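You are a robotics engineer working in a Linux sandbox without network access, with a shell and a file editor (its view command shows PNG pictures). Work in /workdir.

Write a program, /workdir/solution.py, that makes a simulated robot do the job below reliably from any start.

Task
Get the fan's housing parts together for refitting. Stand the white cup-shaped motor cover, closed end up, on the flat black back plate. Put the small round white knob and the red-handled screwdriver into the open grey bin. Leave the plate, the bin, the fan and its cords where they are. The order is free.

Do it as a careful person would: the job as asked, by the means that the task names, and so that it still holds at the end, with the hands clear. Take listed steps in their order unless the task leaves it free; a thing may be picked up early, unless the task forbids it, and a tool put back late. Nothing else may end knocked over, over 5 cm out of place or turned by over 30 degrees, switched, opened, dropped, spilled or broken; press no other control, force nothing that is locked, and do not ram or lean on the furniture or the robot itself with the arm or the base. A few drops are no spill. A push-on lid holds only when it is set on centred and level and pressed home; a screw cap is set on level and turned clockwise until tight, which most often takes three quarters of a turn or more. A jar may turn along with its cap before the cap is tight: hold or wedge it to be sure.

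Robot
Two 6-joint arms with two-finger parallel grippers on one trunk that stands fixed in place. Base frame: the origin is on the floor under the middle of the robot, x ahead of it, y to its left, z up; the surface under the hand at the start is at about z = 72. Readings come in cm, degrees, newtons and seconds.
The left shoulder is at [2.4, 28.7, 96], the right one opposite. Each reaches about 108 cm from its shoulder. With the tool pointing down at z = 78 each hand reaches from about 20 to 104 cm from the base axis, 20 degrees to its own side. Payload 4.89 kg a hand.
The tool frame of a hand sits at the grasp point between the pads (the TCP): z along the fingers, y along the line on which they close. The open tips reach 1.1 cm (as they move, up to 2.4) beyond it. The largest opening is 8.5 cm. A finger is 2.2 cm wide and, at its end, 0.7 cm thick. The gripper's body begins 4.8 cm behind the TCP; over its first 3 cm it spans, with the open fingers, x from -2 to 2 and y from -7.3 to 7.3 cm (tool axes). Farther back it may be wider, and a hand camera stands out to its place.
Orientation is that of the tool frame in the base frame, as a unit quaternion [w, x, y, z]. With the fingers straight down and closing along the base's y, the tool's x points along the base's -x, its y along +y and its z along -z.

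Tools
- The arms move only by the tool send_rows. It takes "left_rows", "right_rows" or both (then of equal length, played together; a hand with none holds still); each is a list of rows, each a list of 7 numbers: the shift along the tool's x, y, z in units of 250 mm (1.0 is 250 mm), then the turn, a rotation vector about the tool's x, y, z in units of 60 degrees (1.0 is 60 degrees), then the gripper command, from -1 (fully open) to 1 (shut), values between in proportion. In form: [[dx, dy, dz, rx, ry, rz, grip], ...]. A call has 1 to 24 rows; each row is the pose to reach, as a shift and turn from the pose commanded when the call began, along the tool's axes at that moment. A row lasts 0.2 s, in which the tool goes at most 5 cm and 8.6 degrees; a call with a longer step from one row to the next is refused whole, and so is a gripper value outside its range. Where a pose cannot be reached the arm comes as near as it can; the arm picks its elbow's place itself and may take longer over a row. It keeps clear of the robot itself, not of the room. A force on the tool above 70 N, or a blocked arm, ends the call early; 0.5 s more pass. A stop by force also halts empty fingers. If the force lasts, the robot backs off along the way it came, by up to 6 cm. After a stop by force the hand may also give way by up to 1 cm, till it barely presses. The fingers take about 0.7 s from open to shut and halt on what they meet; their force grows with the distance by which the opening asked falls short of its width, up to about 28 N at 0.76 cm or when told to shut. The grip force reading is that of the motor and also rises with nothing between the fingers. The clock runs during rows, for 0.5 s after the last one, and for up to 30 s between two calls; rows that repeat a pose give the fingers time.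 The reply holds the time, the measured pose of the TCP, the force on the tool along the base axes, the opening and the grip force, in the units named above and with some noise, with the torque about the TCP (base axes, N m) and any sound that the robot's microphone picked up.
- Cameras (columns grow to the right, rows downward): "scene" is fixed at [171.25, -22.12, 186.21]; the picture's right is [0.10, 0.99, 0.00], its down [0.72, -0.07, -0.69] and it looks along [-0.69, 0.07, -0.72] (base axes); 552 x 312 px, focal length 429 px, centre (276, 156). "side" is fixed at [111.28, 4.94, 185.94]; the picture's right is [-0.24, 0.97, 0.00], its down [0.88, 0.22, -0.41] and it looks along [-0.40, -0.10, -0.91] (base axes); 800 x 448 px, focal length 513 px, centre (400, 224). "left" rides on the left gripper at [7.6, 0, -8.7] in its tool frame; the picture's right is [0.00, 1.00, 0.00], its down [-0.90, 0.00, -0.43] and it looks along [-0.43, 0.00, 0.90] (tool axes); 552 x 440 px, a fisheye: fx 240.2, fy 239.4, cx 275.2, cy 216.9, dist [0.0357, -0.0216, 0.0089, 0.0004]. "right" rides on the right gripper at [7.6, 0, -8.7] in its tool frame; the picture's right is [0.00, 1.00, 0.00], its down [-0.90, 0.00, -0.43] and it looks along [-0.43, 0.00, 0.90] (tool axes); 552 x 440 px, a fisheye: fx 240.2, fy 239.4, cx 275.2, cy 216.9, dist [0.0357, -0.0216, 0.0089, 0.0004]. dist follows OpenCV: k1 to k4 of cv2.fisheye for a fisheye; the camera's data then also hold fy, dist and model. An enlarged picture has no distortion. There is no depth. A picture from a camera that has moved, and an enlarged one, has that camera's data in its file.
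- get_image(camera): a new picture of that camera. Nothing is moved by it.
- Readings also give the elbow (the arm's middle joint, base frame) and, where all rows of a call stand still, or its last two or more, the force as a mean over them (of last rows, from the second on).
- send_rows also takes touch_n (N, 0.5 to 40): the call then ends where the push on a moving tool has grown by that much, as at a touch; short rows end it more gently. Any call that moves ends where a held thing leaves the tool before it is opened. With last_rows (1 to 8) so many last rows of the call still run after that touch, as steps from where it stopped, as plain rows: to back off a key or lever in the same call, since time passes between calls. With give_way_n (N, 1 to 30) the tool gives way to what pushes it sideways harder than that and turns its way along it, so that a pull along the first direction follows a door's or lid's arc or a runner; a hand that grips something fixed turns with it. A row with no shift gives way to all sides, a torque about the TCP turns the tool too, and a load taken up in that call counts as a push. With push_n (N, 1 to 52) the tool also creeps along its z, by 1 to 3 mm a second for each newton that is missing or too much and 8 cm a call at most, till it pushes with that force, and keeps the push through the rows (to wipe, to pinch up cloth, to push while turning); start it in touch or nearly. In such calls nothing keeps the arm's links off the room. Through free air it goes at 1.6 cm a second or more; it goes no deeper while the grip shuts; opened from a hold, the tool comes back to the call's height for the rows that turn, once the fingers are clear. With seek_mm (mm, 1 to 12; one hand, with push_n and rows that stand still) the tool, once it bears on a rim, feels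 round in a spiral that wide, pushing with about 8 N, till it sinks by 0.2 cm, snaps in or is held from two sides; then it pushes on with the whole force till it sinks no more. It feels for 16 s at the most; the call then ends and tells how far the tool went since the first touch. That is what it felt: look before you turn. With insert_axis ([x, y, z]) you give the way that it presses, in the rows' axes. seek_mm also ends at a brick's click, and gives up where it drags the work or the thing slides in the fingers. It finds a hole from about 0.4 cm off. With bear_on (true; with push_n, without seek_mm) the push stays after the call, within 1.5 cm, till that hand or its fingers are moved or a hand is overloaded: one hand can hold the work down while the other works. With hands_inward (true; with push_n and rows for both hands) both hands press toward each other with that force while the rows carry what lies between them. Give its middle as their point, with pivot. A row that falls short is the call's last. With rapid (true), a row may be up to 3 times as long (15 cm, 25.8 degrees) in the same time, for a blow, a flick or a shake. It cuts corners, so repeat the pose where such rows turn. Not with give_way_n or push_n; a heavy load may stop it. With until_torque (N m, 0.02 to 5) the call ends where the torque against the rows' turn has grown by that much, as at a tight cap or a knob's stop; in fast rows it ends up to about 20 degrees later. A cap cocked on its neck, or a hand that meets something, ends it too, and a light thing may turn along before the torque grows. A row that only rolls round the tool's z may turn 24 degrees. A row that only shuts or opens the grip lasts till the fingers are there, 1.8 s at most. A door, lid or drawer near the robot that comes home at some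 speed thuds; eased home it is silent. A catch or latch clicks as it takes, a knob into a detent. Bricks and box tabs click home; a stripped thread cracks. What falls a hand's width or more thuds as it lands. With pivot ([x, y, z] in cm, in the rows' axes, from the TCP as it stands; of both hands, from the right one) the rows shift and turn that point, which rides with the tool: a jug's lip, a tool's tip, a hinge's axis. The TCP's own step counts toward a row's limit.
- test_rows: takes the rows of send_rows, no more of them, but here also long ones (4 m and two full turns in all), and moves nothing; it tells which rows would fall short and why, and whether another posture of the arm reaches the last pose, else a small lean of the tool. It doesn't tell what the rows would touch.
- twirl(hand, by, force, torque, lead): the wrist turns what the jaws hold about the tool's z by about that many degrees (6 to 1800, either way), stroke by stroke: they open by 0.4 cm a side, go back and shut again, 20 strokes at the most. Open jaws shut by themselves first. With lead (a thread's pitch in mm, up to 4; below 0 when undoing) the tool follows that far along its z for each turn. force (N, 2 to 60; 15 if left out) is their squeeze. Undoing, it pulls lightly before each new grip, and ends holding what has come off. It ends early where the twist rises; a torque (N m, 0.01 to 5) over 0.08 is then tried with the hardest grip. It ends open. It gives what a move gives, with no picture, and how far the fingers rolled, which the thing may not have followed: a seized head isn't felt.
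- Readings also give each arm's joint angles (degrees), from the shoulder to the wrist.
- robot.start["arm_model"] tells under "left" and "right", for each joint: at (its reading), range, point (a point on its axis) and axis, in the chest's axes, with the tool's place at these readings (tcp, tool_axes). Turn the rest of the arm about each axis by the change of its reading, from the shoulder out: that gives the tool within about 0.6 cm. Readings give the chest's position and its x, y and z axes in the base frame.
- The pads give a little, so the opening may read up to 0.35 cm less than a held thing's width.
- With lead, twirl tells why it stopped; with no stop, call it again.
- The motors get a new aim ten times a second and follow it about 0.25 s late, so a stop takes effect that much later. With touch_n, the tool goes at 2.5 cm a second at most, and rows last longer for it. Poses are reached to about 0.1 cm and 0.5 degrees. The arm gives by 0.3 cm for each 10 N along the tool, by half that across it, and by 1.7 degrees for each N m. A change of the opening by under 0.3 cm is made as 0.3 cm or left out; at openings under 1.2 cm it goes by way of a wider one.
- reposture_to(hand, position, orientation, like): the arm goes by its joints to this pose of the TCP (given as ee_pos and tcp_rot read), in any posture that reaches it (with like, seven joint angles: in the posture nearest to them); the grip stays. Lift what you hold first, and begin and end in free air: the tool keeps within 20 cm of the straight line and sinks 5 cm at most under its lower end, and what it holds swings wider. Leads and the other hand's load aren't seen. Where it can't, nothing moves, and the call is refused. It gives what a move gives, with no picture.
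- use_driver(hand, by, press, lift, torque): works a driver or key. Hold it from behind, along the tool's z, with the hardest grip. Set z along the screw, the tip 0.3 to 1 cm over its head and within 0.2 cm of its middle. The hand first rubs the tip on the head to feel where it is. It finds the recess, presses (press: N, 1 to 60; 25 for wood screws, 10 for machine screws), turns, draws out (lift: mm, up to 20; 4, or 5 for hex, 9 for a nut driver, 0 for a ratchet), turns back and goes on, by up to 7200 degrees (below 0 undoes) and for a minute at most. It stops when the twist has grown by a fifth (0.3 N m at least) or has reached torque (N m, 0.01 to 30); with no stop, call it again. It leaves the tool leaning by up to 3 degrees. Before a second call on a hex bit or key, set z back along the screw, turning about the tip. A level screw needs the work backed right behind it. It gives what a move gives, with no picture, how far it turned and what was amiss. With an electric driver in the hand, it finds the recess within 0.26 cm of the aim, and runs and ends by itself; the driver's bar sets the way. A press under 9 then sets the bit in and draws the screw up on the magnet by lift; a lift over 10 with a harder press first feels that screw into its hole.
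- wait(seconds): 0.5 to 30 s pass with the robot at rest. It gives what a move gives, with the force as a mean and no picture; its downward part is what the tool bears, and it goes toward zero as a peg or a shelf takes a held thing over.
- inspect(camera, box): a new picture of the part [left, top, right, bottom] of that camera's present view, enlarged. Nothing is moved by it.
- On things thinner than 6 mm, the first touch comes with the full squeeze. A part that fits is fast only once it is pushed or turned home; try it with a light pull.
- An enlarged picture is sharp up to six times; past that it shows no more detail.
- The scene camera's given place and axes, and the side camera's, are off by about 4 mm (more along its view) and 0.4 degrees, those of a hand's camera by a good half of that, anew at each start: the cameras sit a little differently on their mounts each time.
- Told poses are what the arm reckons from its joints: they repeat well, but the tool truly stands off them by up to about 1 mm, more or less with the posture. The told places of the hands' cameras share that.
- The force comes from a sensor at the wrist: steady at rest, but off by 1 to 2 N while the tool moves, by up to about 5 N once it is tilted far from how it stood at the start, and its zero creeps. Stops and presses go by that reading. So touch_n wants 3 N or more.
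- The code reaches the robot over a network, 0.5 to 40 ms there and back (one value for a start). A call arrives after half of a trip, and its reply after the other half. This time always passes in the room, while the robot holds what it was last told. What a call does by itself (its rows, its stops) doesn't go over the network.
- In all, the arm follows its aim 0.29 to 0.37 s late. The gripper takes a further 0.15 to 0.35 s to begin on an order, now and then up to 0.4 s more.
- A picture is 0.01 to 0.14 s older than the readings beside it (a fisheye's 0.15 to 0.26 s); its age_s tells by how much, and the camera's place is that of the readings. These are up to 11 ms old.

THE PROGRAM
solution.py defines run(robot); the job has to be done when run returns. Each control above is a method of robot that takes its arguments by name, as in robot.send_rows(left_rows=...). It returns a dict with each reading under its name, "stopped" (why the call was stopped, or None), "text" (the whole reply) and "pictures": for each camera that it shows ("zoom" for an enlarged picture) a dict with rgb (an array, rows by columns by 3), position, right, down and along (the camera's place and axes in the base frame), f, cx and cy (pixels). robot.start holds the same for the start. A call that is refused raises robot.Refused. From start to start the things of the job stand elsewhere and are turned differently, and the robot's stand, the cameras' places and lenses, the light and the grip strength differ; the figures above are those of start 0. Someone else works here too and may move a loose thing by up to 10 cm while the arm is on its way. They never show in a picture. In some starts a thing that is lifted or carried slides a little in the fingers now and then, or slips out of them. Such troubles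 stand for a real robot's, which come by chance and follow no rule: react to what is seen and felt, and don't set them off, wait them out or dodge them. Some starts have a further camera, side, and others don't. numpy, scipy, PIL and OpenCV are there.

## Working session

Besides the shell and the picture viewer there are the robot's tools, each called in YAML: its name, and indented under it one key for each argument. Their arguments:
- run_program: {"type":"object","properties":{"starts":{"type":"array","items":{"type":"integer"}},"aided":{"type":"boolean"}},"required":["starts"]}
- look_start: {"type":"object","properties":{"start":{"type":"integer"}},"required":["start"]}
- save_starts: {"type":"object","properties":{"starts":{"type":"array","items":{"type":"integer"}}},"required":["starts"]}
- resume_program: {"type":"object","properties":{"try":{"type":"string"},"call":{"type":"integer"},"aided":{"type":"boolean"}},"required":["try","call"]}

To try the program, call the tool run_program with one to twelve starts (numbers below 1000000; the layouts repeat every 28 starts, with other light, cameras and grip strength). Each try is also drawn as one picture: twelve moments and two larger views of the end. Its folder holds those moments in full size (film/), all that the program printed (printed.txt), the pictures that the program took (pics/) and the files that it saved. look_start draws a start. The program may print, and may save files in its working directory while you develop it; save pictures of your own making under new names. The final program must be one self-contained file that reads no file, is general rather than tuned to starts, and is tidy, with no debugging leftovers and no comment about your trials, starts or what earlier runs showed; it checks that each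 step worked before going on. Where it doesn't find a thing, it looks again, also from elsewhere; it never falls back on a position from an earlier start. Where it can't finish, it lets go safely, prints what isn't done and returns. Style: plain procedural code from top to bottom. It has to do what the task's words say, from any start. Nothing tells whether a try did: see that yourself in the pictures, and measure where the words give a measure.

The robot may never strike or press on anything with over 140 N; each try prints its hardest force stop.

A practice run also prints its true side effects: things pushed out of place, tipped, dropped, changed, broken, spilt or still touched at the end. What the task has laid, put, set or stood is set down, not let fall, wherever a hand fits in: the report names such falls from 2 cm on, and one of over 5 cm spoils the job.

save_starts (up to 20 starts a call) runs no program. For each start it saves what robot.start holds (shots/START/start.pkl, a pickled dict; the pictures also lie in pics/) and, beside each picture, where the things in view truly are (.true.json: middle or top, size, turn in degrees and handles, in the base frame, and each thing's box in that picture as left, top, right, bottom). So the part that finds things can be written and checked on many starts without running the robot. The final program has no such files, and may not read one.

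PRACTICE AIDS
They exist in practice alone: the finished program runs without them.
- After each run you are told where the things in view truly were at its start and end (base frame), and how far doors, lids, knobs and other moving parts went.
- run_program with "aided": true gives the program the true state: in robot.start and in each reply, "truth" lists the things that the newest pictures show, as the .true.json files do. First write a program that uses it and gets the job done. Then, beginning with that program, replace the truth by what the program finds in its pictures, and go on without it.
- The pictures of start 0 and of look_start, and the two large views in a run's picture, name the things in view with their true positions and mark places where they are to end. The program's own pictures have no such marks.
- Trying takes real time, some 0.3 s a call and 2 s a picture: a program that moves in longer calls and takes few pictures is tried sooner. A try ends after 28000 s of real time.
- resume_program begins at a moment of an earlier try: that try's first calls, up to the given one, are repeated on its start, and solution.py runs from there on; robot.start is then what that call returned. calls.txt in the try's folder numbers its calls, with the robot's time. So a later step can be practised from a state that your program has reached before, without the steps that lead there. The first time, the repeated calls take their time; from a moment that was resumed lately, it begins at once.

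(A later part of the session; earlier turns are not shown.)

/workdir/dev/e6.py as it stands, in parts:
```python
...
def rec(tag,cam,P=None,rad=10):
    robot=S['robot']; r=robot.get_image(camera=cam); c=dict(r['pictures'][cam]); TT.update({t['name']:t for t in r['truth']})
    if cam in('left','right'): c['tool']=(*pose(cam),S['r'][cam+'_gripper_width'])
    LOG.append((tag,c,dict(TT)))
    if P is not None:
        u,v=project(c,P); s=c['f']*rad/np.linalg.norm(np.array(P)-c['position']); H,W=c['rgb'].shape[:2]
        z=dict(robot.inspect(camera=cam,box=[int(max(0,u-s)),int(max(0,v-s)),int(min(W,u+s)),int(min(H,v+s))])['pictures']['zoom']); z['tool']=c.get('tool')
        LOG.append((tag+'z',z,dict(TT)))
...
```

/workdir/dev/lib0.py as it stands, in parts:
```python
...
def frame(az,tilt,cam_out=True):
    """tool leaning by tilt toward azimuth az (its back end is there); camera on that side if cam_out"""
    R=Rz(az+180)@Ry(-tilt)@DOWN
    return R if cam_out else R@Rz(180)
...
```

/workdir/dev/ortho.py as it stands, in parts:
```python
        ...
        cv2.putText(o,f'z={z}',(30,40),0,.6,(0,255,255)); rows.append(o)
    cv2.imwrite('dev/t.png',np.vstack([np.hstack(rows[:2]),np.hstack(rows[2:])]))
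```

run_program:
  starts: [31,32,35,36,37,38]
  aided: true

```text
start 31: the program ran to its end; ended at 29 s after 32 calls; force stops 0; side effects: none; picture: runs/010_start31/film.png
truly, at the start (base frame, cm): motor cover middle [59.0, 43.3, 79.3], turned 30.0 degrees; back plate middle [50.8, 5.6, 72.4], turned 34.0 degrees; speed knob middle [53.6, -22.6, 73.7], turned -173.0 degrees; parts bin middle [57.4, -35.1, 78.7], turned -89.0 degrees; cross-head screwdriver middle [87.5, -14.4, 73.3], turned 93.0 degrees; pivot bolt middle [73.3, 8.9, 72.5], turned -93.0 degrees; front guard middle [94.3, 12.9, 93.0], turned 18.0 degrees
truly, at the end (base frame, cm): motor cover middle [59.0, 43.3, 79.3], turned 30.0 degrees; back plate middle [50.8, 5.6, 72.4], turned 34.0 degrees; speed knob middle [53.6, -22.6, 73.7], turned -173.0 degrees; parts bin middle [57.4, -35.1, 78.7], turned -89.0 degrees; cross-head screwdriver middle [87.5, -14.4, 73.3], turned 93.0 degrees; pivot bolt middle [73.3, 8.9, 72.5], turned -93.0 degrees; front guard middle [94.3, 12.9, 93.0], turned 18.0 degrees
truly, parts that move: fan rotor turns from 0 (shut) to 360 (open) degrees: 0 at the start, 0 to 0 on the way, 0 at the end; fan base turns from -8 (shut) to 25 (open) degrees: 0 at the start, 0 to 0 on the way, 0 at the end; swivel neck turns from -40 (shut) to 40 (open) degrees: -24.6 at the start, -24.6 to -24.6 on the way, -24.6 at the end

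start 32: the program ran to its end; ended at 29 s after 32 calls; force stops 0; side effects: none; picture: runs/010_start32/film.png
truly, at the start (base frame, cm): motor cover middle [51.8, 43.2, 79.3], turned -91.0 degrees; back plate middle [47.6, 6.2, 72.4], turned 96.0 degrees; speed knob middle [41.9, -27.6, 73.7], turned -21.0 degrees; parts bin middle [57.4, -45.1, 78.7], turned -89.0 degrees; cross-head screwdriver middle [87.5, -24.4, 73.3], turned 93.0 degrees; swing cord toggle middle [81.1, -30.0, 72.5], turned -98.0 degrees; mains cord middle [85.0, -27.8, 73.1]
truly, at the end (base frame, cm): motor cover middle [53.9, 47.8, 79.3], turned -89.0 degrees; back plate middle [47.6, 6.2, 72.4], turned 96.0 degrees; speed knob middle [41.9, -27.6, 73.7], turned -21.0 degrees; parts bin middle [57.4, -45.1, 78.7], turned -89.0 degrees; cross-head screwdriver middle [87.5, -24.4, 73.3], turned 93.0 degrees
truly, parts that move: fan rotor turns from 0 (shut) to 360 (open) degrees: 0 at the start, 0 to 0 on the way, 0 at the end; fan base turns from -8 (shut) to 25 (open) degrees: 0 at the start, 0 to 0 on the way, 0 at the end

start 35: the program ran to its end; ended at 27 s after 32 calls; force stops 0; side effects: none; picture: runs/010_start35/film.png
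truly, at the start (base frame, cm): motor cover middle [58.4, 40.1, 79.3], turned -149.0 degrees; back plate middle [50.9, 0.1, 72.4], turned -12.0 degrees; speed knob middle [48.8, -21.7, 73.7], turned 147.0 degrees; parts bin middle [62.4, -35.1, 78.7], turned -89.0 degrees; cross-head screwdriver middle [92.5, -14.4, 73.3], turned 93.0 degrees
truly, at the end (base frame, cm): motor cover middle [58.2, 31.1, 79.3], turned -147.0 degrees; back plate middle [50.9, 0.1, 72.4], turned -12.0 degrees; speed knob middle [48.8, -21.7, 73.7], turned 147.0 degrees; parts bin middle [62.4, -35.1, 78.7], turned -89.0 degrees; cross-head screwdriver middle [92.5, -14.4, 73.3], turned 93.0 degrees; pivot bolt middle [78.3, 8.9, 72.5], turned -93.0 degrees
truly, parts that move: fan base turns from -8 (shut) to 25 (open) degrees: 0 at the start, 0 to 0 on the way, 0 at the end; fan rotor turns from 0 (shut) to 360 (open) degrees: 0 at the start, 0 to 0 on the way, 0 at the end

start 36: the program ran to its end; ended at 30 s after 32 calls; force stops 0; side effects: none; picture: runs/010_start36/film.png
truly, at the start (base frame, cm): motor cover middle [56.2, 51.9, 79.3], turned -66.0 degrees; back plate middle [52.8, 5.0, 72.4], turned 139.0 degrees; speed knob middle [53.1, -16.3, 73.7], turned -153.0 degrees; parts bin middle [62.4, -35.1, 78.7], turned -89.0 degrees; cross-head screwdriver middle [92.5, -14.4, 73.3], turned 93.0 degrees
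truly, at the end (base frame, cm): motor cover middle [56.2, 51.9, 79.3], turned -66.0 degrees; back plate middle [52.8, 5.0, 72.4], turned 139.0 degrees; speed knob middle [53.1, -16.3, 73.7], turned -153.0 degrees; parts bin middle [62.4, -35.1, 78.7], turned -89.0 degrees; cross-head screwdriver middle [92.5, -14.4, 73.3], turned 93.0 degrees
truly, parts that move: fan base turns from -8 (shut) to 25 (open) degrees: 0 at the start, 0 to 0 on the way, 0 at the end; fan rotor turns from 0 (shut) to 360 (open) degrees: 0 at the start, 0 to 0 on the way, 0 at the end; swivel neck turns from -40 (shut) to 40 (open) degrees: -24.6 at the start, -24.6 to -24.6 on the way, -24.6 at the end

start 37: the program ran to its end; ended at 28 s after 32 calls; force stops 0; side effects: none; picture: runs/010_start37/film.png
truly, at the start (base frame, cm): motor cover middle [43.4, 39.9, 79.3], turned 6.0 degrees; back plate middle [49.4, 3.1, 72.4], turned 112.0 degrees; speed knob middle [41.6, -20.0, 73.7], turned 112.0 degrees; parts bin middle [57.4, -35.1, 78.7], turned -89.0 degrees; cross-head screwdriver middle [87.5, -14.4, 73.3], turned 93.0 degrees; swing cord toggle middle [81.1, -20.0, 72.5], turned -98.0 degrees; front guard middle [94.3, 12.9, 93.0], turned 18.0 degrees; mains cord middle [85.0, -17.8, 73.1]
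truly, at the end (base frame, cm): motor cover middle [43.4, 39.9, 79.3], turned 6.0 degrees; back plate middle [49.4, 3.1, 72.4], turned 112.0 degrees; speed knob middle [41.6, -20.0, 73.7], turned 112.0 degrees; parts bin middle [57.4, -35.1, 78.7], turned -89.0 degrees; cross-head screwdriver middle [87.5, -14.4, 73.3], turned 93.0 degrees
truly, parts that move: fan rotor turns from 0 (shut) to 360 (open) degrees: 0 at the start, 0 to 0 on the way, 0 at the end; fan base turns from -8 (shut) to 25 (open) degrees: 0 at the start, 0 to 0 on the way, 0 at the end

start 38: the program ran to its end; ended at 29 s after 32 calls; force stops 0; side effects: none; picture: runs/010_start38/film.png
truly, at the start (base frame, cm): motor cover middle [57.9, 33.4, 79.3], turned -67.0 degrees; back plate middle [45.8, -4.2, 72.4], turned -163.0 degrees; speed knob middle [52.7, -25.1, 73.7], turned -107.0 degrees; parts bin middle [52.4, -40.1, 78.7], turned -89.0 degrees; cross-head screwdriver middle [82.5, -19.4, 73.3], turned 93.0 degrees; front guard middle [89.3, 7.9, 93.0], turned 18.0 degrees; swing cord toggle middle [76.1, -25.0, 72.5], turned -98.0 degrees; pivot bolt middle [68.3, 3.9, 72.5], turned -93.0 degrees; pivot nut middle [70.0, 7.1, 72.3], turned -70.0 degrees; fan rotor middle [91.5, 7.8, 89.9], turned to 0.0 degrees (shut 0.0, open 360.0)
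truly, at the end (base frame, cm): motor cover middle [57.9, 33.4, 79.3], turned -67.0 degrees; back plate middle [45.8, -4.2, 72.4], turned -163.0 degrees; speed knob middle [52.7, -25.1, 73.7], turned -107.0 degrees; parts bin middle [52.4, -40.1, 78.7], turned -89.0 degrees; cross-head screwdriver middle [82.5, -19.4, 73.3], turned 93.0 degrees; pivot bolt middle [68.3, 3.9, 72.5], turned -93.0 degrees; front guard middle [89.3, 7.9, 93.0], turned 18.0 degrees; fan rotor middle [91.5, 7.8, 89.9], turned to 0.0 degrees (shut 0.0, open 360.0)
truly, parts that move: fan rotor turns from 0 (shut) to 360 (open) degrees: 0 at the start, 0 to 0 on the way, 0 at the end; fan base turns from -8 (shut) to 25 (open) degrees: 0 at the start, 0 to 0 on the way, 0 at the end; speed switch turns from 0 (shut) to 360 (open) degrees: -0 at the start, -0 to -0 on the way, -0 at the end; swivel neck turns from -40 (shut) to 40 (open) degrees: -24.6 at the start, -24.6 to -24.6 on the way, -24.6 at the end
```

```bash
cd /workdir; python3 - <<'E'
import pickle,numpy as np,cv2
for s in (32,35):
    L=pickle.load(open(f'runs/010_start{s}/log.pkl','rb'))
    print([(t,T['motor cover']['centre'][1]) for t,c,T in L if t[:3] in('cov','pla')])
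ims=[]
for s,tags in ((32,'R1 R2 L2 binz sd8z knob20 knob9z platez cover22 cover13 cover13z S1'.split()),(35,'R1 knob9z cover22 cover13z'.split())):
    L={t:c for t,c,T in pickle.load(open(f'runs/010_start{s}/log.pkl','rb'))}
    for t in tags:
        im=L[t]['rgb'][...,::-1]; k=400/max(im.shape[:2]); im=cv2.resize(im,None,fx=k,fy=k,interpolation=cv2.INTER_AREA); c=np.zeros((400,400,3),np.uint8); c[:im.shape[0],:im.shape[1]]=im; cv2.putText(c,f'{s} {t}',(3,14),0,.5,(0,255,255)); ims.append(c)
cv2.imwrite('dev/t.png',np.vstack([np.hstack(ims[i:i+4]) for i in range(0,16,4)]))
E
```

```text
[('plate', 43.2), ('platez', 43.2), ('cover22', 43.2), ('cover13', 47.8), ('cover13z', 47.8)]
[('plate', 40.1), ('platez', 40.1), ('cover22', 40.1), ('cover13', 31.1), ('cover13z', 31.1)]
```

View /workdir/dev/t.png

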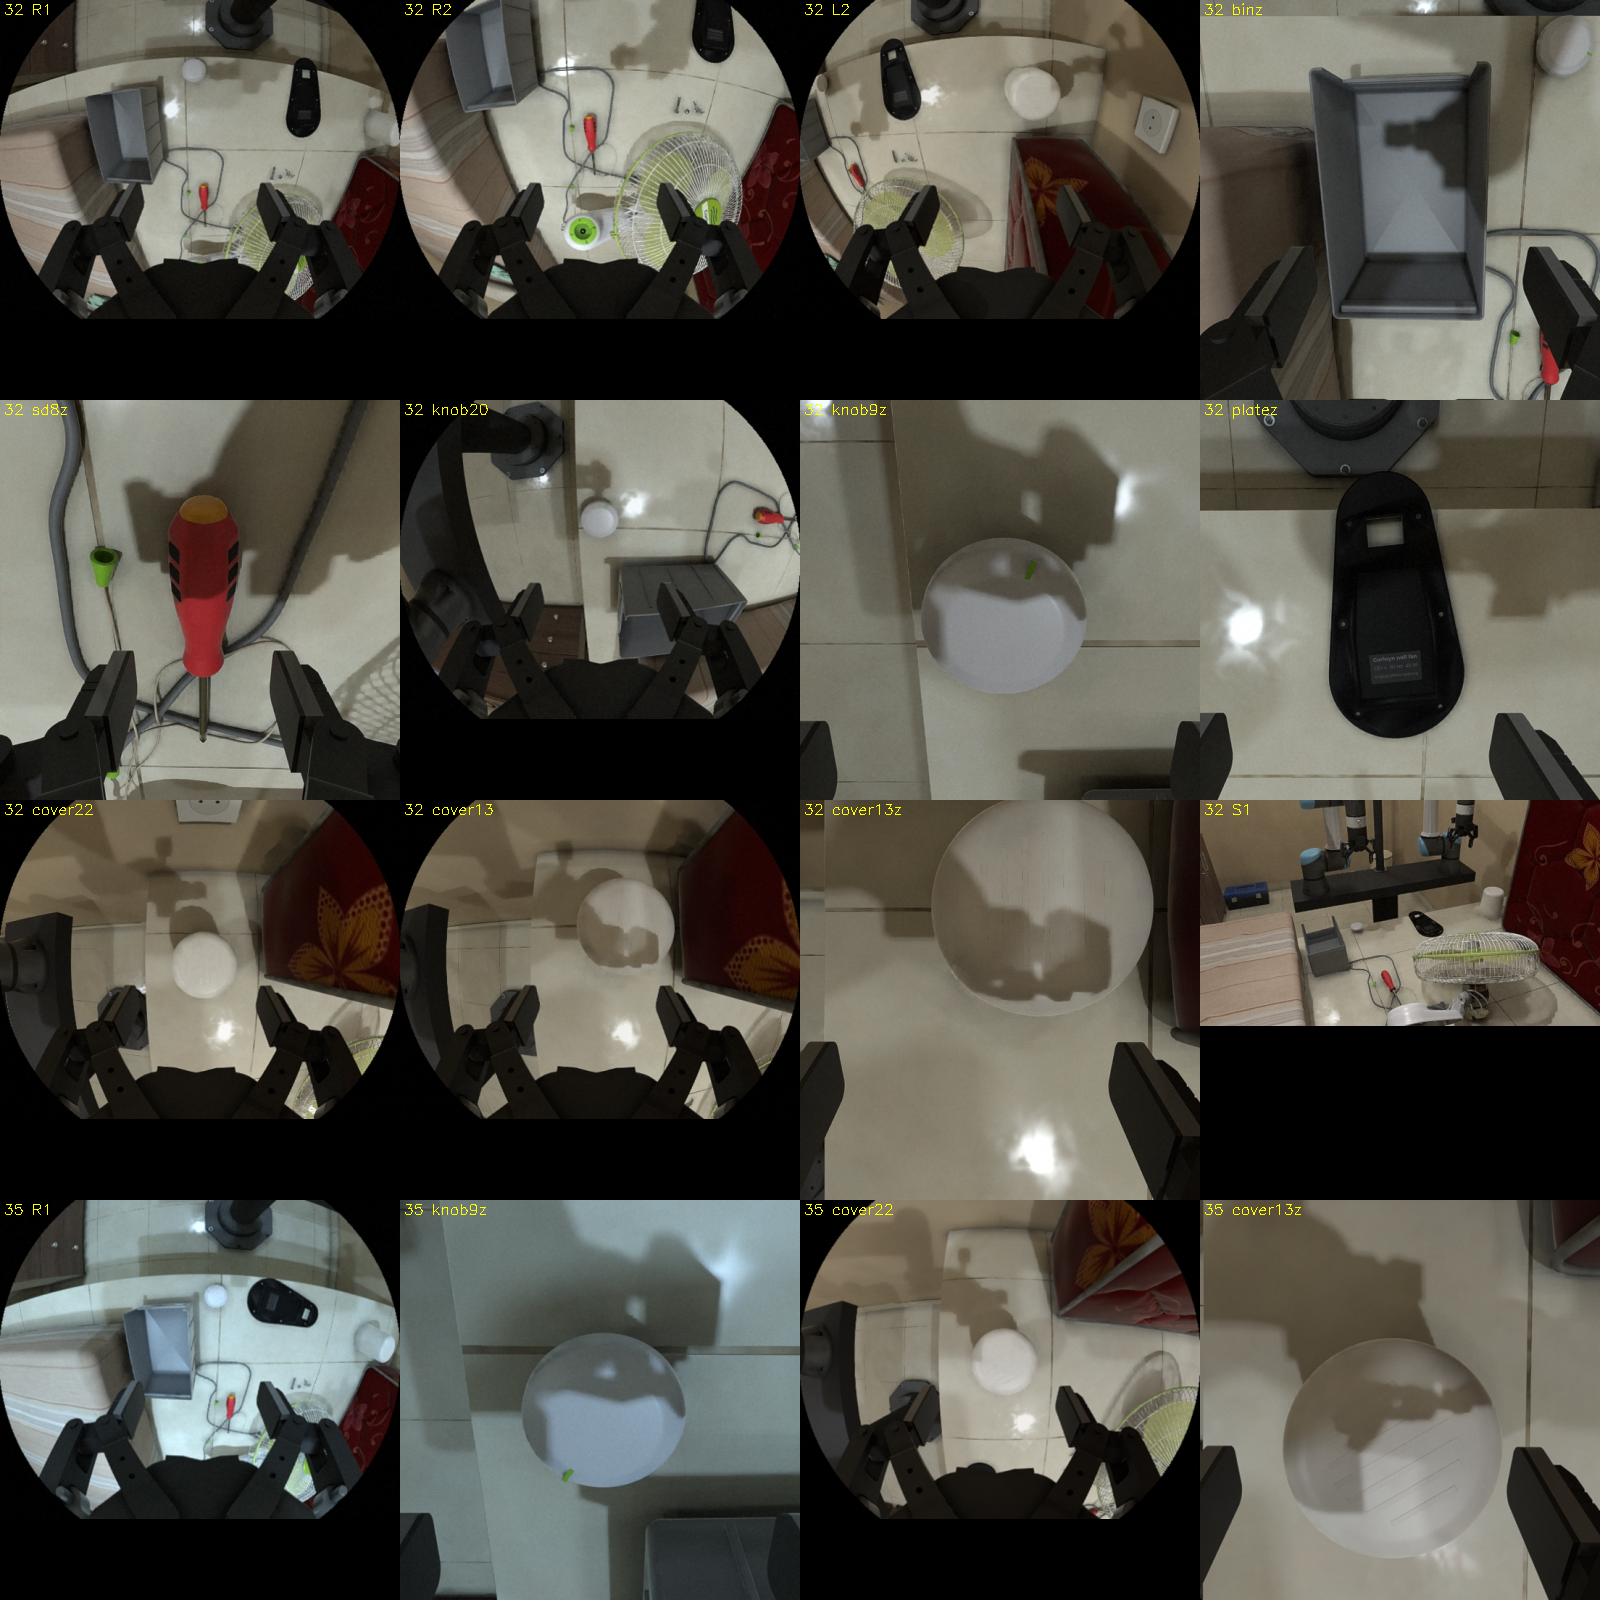

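```bash
cd /workdir; mkdir -p src; cat > src/a_head.py <<'E'
"""Stand the motor cover on the back plate; put the knob and the screwdriver into the bin.

The right hand carries the screwdriver and the knob.  The cover is wider than the jaws open,
so the left hand slides it up to the plate and both hands lift it between their open fingers.
Things are found by matching their outlines in the hand cameras' pictures.
Lengths are in cm, angles in degrees, forces in N, all in the base frame.
"""
import math

import cv2
import numpy as np
from scipy.spatial.transform import Rotation

TABLE = 72.0
UP = np.array([0.0, 0.0, 1.0])
FINGERS_DOWN = np.diag([-1.0, 1.0, -1.0])
FULL_OPENING = 8.5


# ---------------------------------------------------------------- geometry

def turn(axis, angle):
    return Rotation.from_rotvec(np.asarray(axis, float) * angle, degrees=True).as_matrix()


def heading(angle):
    angle = np.radians(angle)
    return np.stack([np.cos(angle), np.sin(angle), np.zeros_like(angle)], -1)


def bearing(vector):
    return math.degrees(math.atan2(vector[1], vector[0]))


def wrap(angle):
    return (angle + 180.0) % 360.0 - 180.0


def at_height(place, z):
    return np.array([place[0], place[1], z], float)


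def apart(a, b):
    return math.hypot(a[0] - b[0], a[1] - b[1])


def normalised(vectors):
    return vectors / (np.linalg.norm(vectors, axis=-1, keepdims=True) + 1e-9)

E
cat > src/b_see.py <<'E'

# ---------------------------------------------------------------- pictures

def bend(view, angle):
    k = view["dist"]
    square = angle * angle
    return angle * (1 + square * (k[0] + square * (k[1] + square * (k[2] + square * k[3]))))


def project(view, points):
    """Pixel columns and rows of points in space."""
    axes = np.stack([view["right"], view["down"], view["along"]], 1)
    x, y, z = np.moveaxis((points - view["position"]) @ axes, -1, 0)
    if view.get("model") == "fisheye":
        radius = np.hypot(x, y) + 1e-9
        scale = bend(view, np.arctan2(radius, z)) / radius
    else:
        scale = 1.0 / np.maximum(z, 0.1)
    return view["cx"] + view["f"] * x * scale, view["cy"] + view.get("fy", view["f"]) * y * scale


def pixel_rays(view):
    """The direction in space of every pixel."""
    rows, columns = np.indices(view["rgb"].shape[:2])
    x = (columns - view["cx"]) / view["f"]
    y = (rows - view["cy"]) / view.get("fy", view["f"])
    z = np.ones_like(x)
    if view.get("model") == "fisheye":
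        radius = np.hypot(x, y) + 1e-9
        angles = np.linspace(0.0, 1.8, 200)
        z = radius / np.tan(np.interp(radius, bend(view, angles), angles))
    axes = np.stack([view["right"], view["down"], view["along"]])
    return normalised(np.stack([x, y, z], -1) @ axes)


def make_view(picture, tcp, axes, opening):
    """A hand camera's picture with the mask of its free pixels and its colour classes."""
    view = dict(picture, edges={})
    view["rays"] = pixel_rays(view)
    eye = axes.T @ (view["position"] - tcp)
    rays = view["rays"] @ axes
    free = view["rays"] @ view["along"] > 0.44
    for face in (1.3, 0.0, -1.3):
        depth = (face - eye[0]) / np.minimum(rays[..., 0], -1e-3)
        side = np.abs(eye[1] + depth * rays[..., 1]) - opening / 2
        ahead = eye[2] + depth * rays[..., 2] - fingertip_reach(opening)
        finger = (ahead < 0.4) & (side > -0.4 + 0.4 * np.minimum(ahead + 3.5, 0)) & (side < 1.2 - 0.5 * ahead)
        free &= ~(finger | ((ahead < -5.0) & (side < 6.0)))
    view["free"] = free.astype(np.float32)
    colour = cv2.GaussianBlur(view["rgb"].astype(np.float32), (0, 0), 1.2)
    grey = colour.mean(2)
    red, green, blue = np.moveaxis(colour / colour[free & (grey >= np.percentile(grey[free], 70))].mean(0), -1, 0)
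    tone = (red + green + blue) / 3
    view["red"] = (red > 1.9 * np.maximum(green, blue) + 0.03).astype(np.float32)
    view["black"] = (tone < 0.27).astype(np.float32) * (1 - view["red"])
    view["grey"] = ((tone > 0.12) & (tone < 0.85) & (red < 1.25 * blue)).astype(np.float32)
    view["white"] = ((tone > 0.33) & (red < 1.7 * blue)).astype(np.float32)
    return view


def fingertip_reach(opening):
    """How far the tips stand out beyond the TCP."""
    return float(np.interp(opening, [0.0, 3.1, 6.2, 8.5], [2.4, 2.15, 1.7, 1.1]))


def edge_field(view, blur):
    """Edge direction (as a doubled angle) times distinctness, so that faint edges count fully."""
    blur = max(1.0, round(blur * 2) / 2)
    if blur not in view["edges"]:
        red, green, blue = np.moveaxis(view["rgb"].astype(np.float32), -1, 0)
        xx = yy = xy = 0.0
        for layer in (red + green + blue, red - green, red + green - 2 * blue):
            layer = cv2.GaussianBlur(layer, (0, 0), blur)
            gx, gy = cv2.Sobel(layer, -1, 1, 0), cv2.Sobel(layer, -1, 0, 1)
            noise = np.percentile((gx * gx + gy * gy)[view["free"] > 0], 40) + 4.0 / blur ** 2
            xx, yy, xy = xx + gx * gx / noise, yy + gy * gy / noise, xy + gx * gy / noise
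        size = 2 * round(blur) + 1
        strongest = cv2.dilate(xx + yy, np.ones((size, size), np.uint8)) + 12.0
        view["edges"][blur] = np.dstack([(xx - yy) / strongest, 2 * xy / strongest]) * view["free"][..., None]
    return view["edges"][blur]


def sample(layer, columns, rows):
    return cv2.remap(layer, columns.astype(np.float32), rows.astype(np.float32), cv2.INTER_LINEAR)


# ---------------------------------------------------------------- shapes
# An outline is an array of rows (point, direction, thickness) in the thing's own frame, running
# counterclockwise seen from above.  Its silhouette lies that thickness outside each point.

def arc(x, radius, z, start, end, count, thickness=0.0):
    angles = start + (end - start) * (np.arange(count) + 0.5) / count
    return np.c_[radius * heading(angles) + [x, 0, z], heading(angles + 90), np.full(count, thickness)]


def line(start, end, count, thickness=0.0):
    points = np.linspace(start, end, 2 * count + 1)[1::2]
    return np.c_[points, np.tile(normalised(np.subtract(end, start, dtype=float)), (count, 1)), np.zeros(count) + thickness]


def patch(xs, ys, z):
    return np.array([[x, y, z] for x in xs for y in ys], float)


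def plate_outline():
    wide, narrow, length = PLATE_WIDE, PLATE_NARROW, PLATE_LENGTH
    side = 90 + math.degrees(math.asin((wide - narrow) / length))
    a, b = wide * heading(side) + 0.4 * UP, narrow * heading(side) + [-length, 0, 0.4]
    return np.vstack([arc(0, wide, 0.4, -side, side, 20), line(a, b, 10),
                      arc(-length, narrow, 0.4, side, 360 - side, 12), line(b * [1, -1, 1], a * [1, -1, 1], 10)])


def screwdriver_outline():
    profile = [(-5.1, 1.4), (-3.5, 1.58), (-1.0, 1.55), (1.0, 1.3), (3.0, 0.97), (4.4, 1.1)]
    parts = [arc(-5.0, 0.0, 0, 110, 250, 10, 0.9), line([5.2, -0.8, 0], [5.2, 0.8, 0], 4),
             line([6, 0, 0], [15, 0, -0.5], 6, 0.3), line([15, 0, -0.5], [6, 0, 0], 6, 0.3)]
    for (x0, r0), (x1, r1) in zip(profile, profile[1:]):
        radii = np.linspace(r0, r1, 7)[1::2]
        parts += [line([x0, 0, 0], [x1, 0, 0], 3, radii), line([x1, 0, 0], [x0, 0, 0], 3, radii[::-1])]
    return np.vstack(parts)


def bin_outline():
    x, y, z = BIN_HALF_LENGTH, BIN_HALF_WIDTH, BIN_HEIGHT
    return np.vstack([line([-x, -y, z], [x, -y, z], 16), line([x, -y, z], [x, y, z], 14),
                      line([x, y, z], [-x, y, z], 16), line([-x, y - 1, BIN_LIP], [-x, 1 - y, BIN_LIP], 10),
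                      line([-x, y, z], [-x, y - 1, z], 3), line([-x, 1 - y, z], [-x, -y, z], 3)])


PLATE_WIDE, PLATE_NARROW, PLATE_LENGTH = 6.7, 4.6, 14.2
BIN_HALF_LENGTH, BIN_HALF_WIDTH, BIN_HEIGHT, BIN_LIP = 11.45, 7.3, 12.4, 6.7
COVER_HEIGHT, COVER_FOOT = 14.6, 6.3

# A pose is (x, y, z, yaw, roll).  The origins: the foot of the knob, the cover and the bin, the
# middle of the plate's wide end, and the place on the screwdriver's handle where it is gripped.
KNOB = dict(name="knob", colour="white", z=TABLE, steps=[1, 1, 0, 0, 0], least=0.4,
            outline=arc(0, 2.75, 2.4, 0, 360, 48, 0.35), inside=patch([-1.4, 0, 1.4], [-1.4, 0, 1.4], 3.5))
COVER = dict(name="motor cover", colour="white", z=TABLE, steps=[1, 1, 0, 0, 0], least=0.35, wall=(5.25, 5.8),
             outline=arc(0, 4.1, 13.5, 0, 360, 64, 1.1), inside=patch([-2.8, 0, 2.8], [-2.8, 0, 2.8], COVER_HEIGHT))
PLATE = dict(name="back plate", colour="black", z=TABLE, steps=[1, 1, 0, 5, 0], least=0.4,
             outline=plate_outline(), inside=patch([-10, -7, -4, 0, 4], [-3.5, 0, 3.5], 0.6))
SCREWDRIVER = dict(name="screwdriver", colour="red", z=TABLE + 1.55, steps=[1, 1, 0, 8, 0], least=0.35,
                   outline=screwdriver_outline(), inside=patch([-4, -2, 0, 2, 4], [0], 0.4))
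BIN = dict(name="bin", colour="grey", z=TABLE, steps=[1, 1, 0, 5, 4], least=0.35,
           outline=bin_outline(), inside=patch([-6, -2, 2, 6, 9], [-4, 0, 4], 8))


def placed(poses, points, shift=True):
    """Points of a thing's own frame at each of the poses; a rolled bin rests on its low edge."""
    yaw, roll = np.radians(poses[:, 3:4]), np.radians(poses[:, 4:5])
    y = points[:, 1] * np.cos(roll) - points[:, 2] * np.sin(roll)
    z = points[:, 1] * np.sin(roll) + points[:, 2] * np.cos(roll)
    world = np.stack([points[:, 0] * np.cos(yaw) - y * np.sin(yaw), points[:, 0] * np.sin(yaw) + y * np.cos(yaw), z], -1)
    if shift:
        world += poses[:, None, :3] + 6.7 * np.abs(np.sin(roll))[..., None] * UP
    return world


def silhouette(shape, poses, eye):
    points = placed(poses, shape["outline"][:, :3])
    directions = placed(poses, shape["outline"][:, 3:6], shift=False)
    points += shape["outline"][:, 6:] * normalised(np.cross(directions, eye - points))
    if "wall" in shape:
        # Seen from the side, a cup's wall and foot take the place of the near part of its top edge.
        top, foot = shape["wall"]
        level = (eye - poses[:, :3]) * [1, 1, 0]
        distance = np.linalg.norm(level, axis=1)[:, None]
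        facing = np.degrees(np.arctan2(level[:, 1:2], level[:, :1]))
        edge = top - (foot - top) * (eye[2] - poses[:, 2:3] - 13.5) / 13.0
        half = np.degrees(np.arccos(np.clip(edge / (distance + 1e-6), -1, 1)))
        angles = np.degrees(np.arctan2(shape["outline"][:, 1], shape["outline"][:, 0]))
        share = wrap(angles - facing) / (half + 1e-6)
        near = (np.abs(share) < 1) & (distance > 9)
        on_wall = (np.abs(share) > 0.25)[..., None]
        height = (0.5 + 13.0 * np.clip((np.abs(share) - 0.25) / 0.75, 0, 1))[..., None]
        outward = heading(facing + half * np.clip(share / 0.25, -1, 1))
        wall = poses[:, None, :3] + (foot + (top - foot) * (height - 0.5) / 13.0) * outward + height * UP
        along = np.where(on_wall, UP + outward * (top - foot) / 13.0, np.cross(UP, outward))
        points, directions = np.where(near[..., None], wall, points), np.where(near[..., None], along, directions)
    return points, directions


def colour_match(shape, views, poses):
    points = placed(poses, shape["inside"])
    good = seen = 0.0
    for view in views:
        pixels = project(view, points)
        free = sample(view["free"], *pixels)
        good, seen = good + (sample(view[shape["colour"]], *pixels) * free).sum(1), seen + free.sum(1)
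    return good / np.maximum(seen, 0.5 * len(shape["inside"]))


def match(shape, views, poses, slack):
    """How well the pictures show the shape at each pose, from 0 to 1, within about slack cm."""
    good = seen = 0.0
    for view in views:
        points, directions = silhouette(shape, poses, view["position"])
        columns, rows = project(view, points)
        ahead = project(view, points + 0.05 * directions)
        doubled = 2 * np.arctan2(ahead[0] - columns, rows - ahead[1])
        distance = np.linalg.norm(np.median(points[:, 0], 0) - view["position"])
        field = sample(edge_field(view, slack * view["f"] / distance), columns, rows)
        good = good + (field[..., 0] * np.cos(doubled) + field[..., 1] * np.sin(doubled)).mean(1)
        seen = seen + sample(view["free"], columns, rows).mean(1)
    return good / np.maximum(seen, 0.7 * len(views)) * colour_match(shape, views, poses)


def refine(shape, views, pose, slack):
    """Climb from a pose to the best match near it."""
    choices = [[0, -step, step] if step else [0] for step in shape["steps"]]
    moves = np.stack(np.meshgrid(*choices, indexing="ij"), -1).reshape(-1, 5)
    for size in (slack, slack / 2, slack / 4):
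        for _ in range(12):
            scores = match(shape, views, pose + size * moves, slack)
            pose = pose + size * moves[scores.argmax()]
            if scores.argmax() == 0:
                break
    return pose, float(scores.max())


def search(shape, views, low, high, z=None, slack=0.15):
    """The best pose of the shape between two corners of the table, and how well it matches."""
    spacing = 1.0 if shape["steps"][3] else 0.5
    yaws = np.arange(0, 360, 1.2 * shape["steps"][3]) if shape["steps"][3] else [0]
    grid = [np.arange(low[0], high[0], spacing), np.arange(low[1], high[1], spacing), [z or shape["z"]], yaws, [0]]
    poses = np.stack(np.meshgrid(*grid, indexing="ij"), -1).reshape(-1, 5)
    colours = np.concatenate([colour_match(shape, views, part) for part in np.array_split(poses, 1 + len(poses) // 20000)])
    poses = poses[colours >= max(0.4, 0.75 * colours.max())]
    if not len(poses):
        return None, 0.0
    scores = np.concatenate([match(shape, views, part, 0.6 * spacing) for part in np.array_split(poses, 1 + len(poses) // 4000)])
    fits = []
    for _ in range(8):
        pose = poses[scores.argmax()]
        scores[(np.hypot(*(poses - pose)[:, :2].T) < 2.0) & (np.abs(wrap(poses[:, 3] - pose[3])) < 20)] = -1
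        fits.append(refine(shape, views, refine(shape, views, pose, 0.35)[0], slack))
    return max(fits, key=lambda fit: fit[1])

E
cat > dev/ev.py <<'E'
import pickle,glob,time,sys
exec(open('/workdir/src/a_head.py').read()); exec(open('/workdir/src/b_see.py').read())
np.set_printoptions(precision=2,suppress=True,linewidth=200)
def true_pose(shape,T):
    n={'knob':'speed knob','bin':'parts bin','screwdriver':'cross-head screwdriver'}.get(shape['name'],shape['name']); t=T[n]; c=np.array(t['centre']); yaw=t['yaw']-90
    if shape is PLATE: return np.r_[(c+6.05*heading(yaw))[:2],72,yaw,0]
    if shape is SCREWDRIVER: return np.r_[(c-5.0*heading(yaw))[:2],73.55,yaw,0]
    if shape is BIN: return np.r_[c[0],c[1]+0.39,72,yaw+180,3.6]
    return np.r_[c[:2],72,0,0]
def load(d):
    return {t:(c,T) for t,c,T in pickle.load(open(d+'/log.pkl','rb'))}
def V(L,t): c=L[t][0]; return make_view(c,*c['tool'])
def err(p,q):
    if p is None: return None
    e=p-q; e[3]=wrap(e[3]); return e[[0,1,3,4]]
def draw(view,shape,pose,im=None,col=(0,255,0)):
    if im is None:
        im=view['rgb'][...,::-1].copy(); im[view['free']==0]=im[view['free']==0]//2+np.array([60,0,0],np.uint8)
    u,v=project(view,silhouette(shape,pose[None],view['position'])[0][0])
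    for a,b in zip(u,v): cv2.circle(im,(int(round(a)),int(round(b))),1,col,-1)
    return im
def sheet(ims,cols,size=400,f='/workdir/dev/t.png'):
    o=[]
    for im in ims:
        k=size/max(im.shape[:2]); im=cv2.resize(im,None,fx=k,fy=k,interpolation=cv2.INTER_AREA); c=np.zeros((size,size,3),np.uint8); c[:im.shape[0],:im.shape[1]]=im; o.append(c)
    while len(o)%cols: o.append(o[0]*0)
    cv2.imwrite(f,np.vstack([np.hstack(o[i:i+cols]) for i in range(0,len(o),cols)]))
if __name__=='__main__':
    D=sorted(glob.glob('runs/010_*')); Ls=[load(d) for d in D]
    for shape,sets in ((BIN,['R1','bin','binz']),(SCREWDRIVER,['R2','sd17','sd8','sd8z']),(KNOB,['R1','knob20','knob9','knob9z']),(PLATE,['L1','plate','platez']),(COVER,['L1 L2','cover22','cover13','cover13z'])):
        for tags in sets:
            out=[]; t0=time.time()
            for L in Ls:
                vs=[V(L,t) for t in tags.split()]; q=true_pose(shape,L[tags.split()[0]][1])
                lo,hi=(q[:2]-12.2,q[:2]+12) if tags[0].islower() else (((35,-60),(110,10)) if tags[0]=='R' else ((33,-25),(88,68)))
                p,s=search(shape,vs,lo,hi); e=err(p,q); out.append(f'{s:.2f}['+' '.join(f'{x:.2f}' if i<2 else f'{x:.1f}' for i,x in enumerate(e) if shape['steps'][[0,1,3,4][i]])+']' if p is not None else 'none')
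            print(shape['name'][:5],tags,f'{(time.time()-t0)/len(Ls):.1f}s',*out)
E
python3 dev/ev.py
```

```text
bin R1 0.8s 0.70[-0.46 -1.85 -0.1 -7.7] 0.65[-0.04 -0.83 -0.3 -3.2] 0.62[-0.35 -1.18 -0.5 -6.0] 0.65[0.05 -1.89 -0.6 -9.0] 0.65[-0.50 -1.58 0.4 -7.0] 0.71[-0.30 -1.44 -0.1 -4.4]
bin bin 0.5s 0.53[-0.32 -2.34 0.5 -10.9] 0.54[0.02 0.55 0.0 3.1] 0.68[-0.27 0.24 0.1 0.9] 0.53[0.00 -2.27 0.3 -11.9] 0.58[-0.39 -1.88 0.2 -8.7] 0.65[-0.29 -0.18 0.1 1.5]
bin binz 0.5s 0.58[-0.36 -1.97 0.3 -8.6] 0.62[0.01 0.74 0.4 2.8] 0.72[-0.20 0.44 0.2 1.7] 0.60[0.04 -1.85 0.4 -11.6] 0.63[-0.36 -1.74 0.3 -8.2] 0.65[-0.42 -1.92 0.1 -8.7]
screw R2 0.2s 0.76[-0.04 -0.33 -0.2] 0.76[0.47 0.09 0.1] 0.78[-0.09 0.01 -0.6] 0.75[0.61 0.14 -0.4] 0.76[-0.17 -0.38 -0.2] 0.77[-0.16 -0.48 -0.2]
screw sd17 0.2s 0.66[-0.19 -0.11 -0.2] 0.64[0.14 0.06 0.2] 0.71[-0.04 0.10 -0.3] 0.57[0.25 0.15 -0.1] 0.67[-0.06 -0.20 -0.2] 0.64[-0.02 -0.38 -0.2]
screw sd8 0.2s 0.59[-0.34 -0.06 -0.1] 0.55[-0.03 0.10 0.1] 0.65[-0.06 0.11 -0.2] 0.53[0.22 0.19 -0.2] 0.60[-0.24 -0.11 -0.2] 0.56[-0.13 -0.25 -0.2]
screw sd8z 0.3s 0.56[-0.35 -0.03 -0.2] 0.54[-0.04 0.15 0.0] 0.62[-0.08 0.15 -0.1] 0.47[0.26 0.28 -0.5] 0.58[-0.23 -0.07 -0.2] 0.52[-0.12 -0.20 -0.2]
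knob R1 0.2s 0.79[-0.14 -0.27] 0.75[0.19 0.00] 0.74[-0.05 0.06] 0.80[0.27 0.16] 0.61[-0.34 -0.26] 0.70[-0.10 -0.57]
knob knob20 0.1s 0.69[-0.32 0.21] 0.78[0.05 -0.21] 0.67[0.01 -0.07] 0.82[-0.21 -0.49] 0.75[-0.25 -0.25] 0.70[-0.38 -0.21]
knob knob9 0.1s 0.49[-0.19 0.38] 0.60[0.05 -0.12] 0.61[0.05 0.08] 0.44[-0.19 -0.67] 0.71[-0.10 -0.24] 0.58[-0.29 -0.14]
knob knob9z 0.3s 0.45[-0.15 0.33] 0.59[0.10 -0.24] 0.63[0.09 -0.01] 0.41[-0.15 -0.72] 0.70[-0.06 -0.25] 0.54[-0.24 -0.30]
back  L1 0.4s 0.71[-0.35 0.02 -0.1] 0.78[-0.04 -0.31 -0.8] 0.76[-0.68 -0.14 -0.5] 0.79[-0.11 0.01 0.2] 0.67[-0.08 -0.10 0.4] 0.73[-0.33 -0.25 -0.9]
back  plate 0.2s 0.74[-0.31 -0.24 -0.7] 0.70[0.19 0.06 0.6] 0.60[-0.15 0.20 1.3] 0.81[0.29 0.12 0.2] 0.62[-0.33 -0.27 -1.8] 0.67[-0.06 -0.52 1.0]
back  platez 0.2s 0.76[-0.20 -0.20 -0.2] 0.76[0.26 0.15 0.8] 0.66[-0.07 0.23 0.9] 0.73[0.41 0.24 0.2] 0.73[-0.20 -0.16 -1.1] 0.74[-0.00 -0.44 0.8]
motor L1 L2 0.8s 0.61[-0.46 -0.26] 0.68[-0.26 -0.26] 0.61[-0.55 -0.12] 0.69[-0.33 -0.02] 0.51[0.02 -0.69] 0.55[-0.70 -0.60]
motor cover22 0.2s 0.47[-0.24 -0.06] 0.64[-0.38 -0.16] 0.61[-0.36 0.14] 0.57[-0.29 -0.25] 0.47[0.05 0.10] 0.54[-0.54 -0.02]
motor cover13 0.2s 0.52[0.01 0.05] 0.63[-0.24 -0.01] 0.70[-0.27 6.93] 0.67[-0.08 -0.11] 0.35[0.11 -0.04] 0.57[-0.45 0.05]
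motor cover13z 0.2s 0.53[0.04 -0.01] 0.64[-0.16 -0.06] 0.77[-0.24 6.85] 0.72[-0.02 -0.15] 0.33[0.18 -0.04] 0.62[-0.41 -0.02]
```

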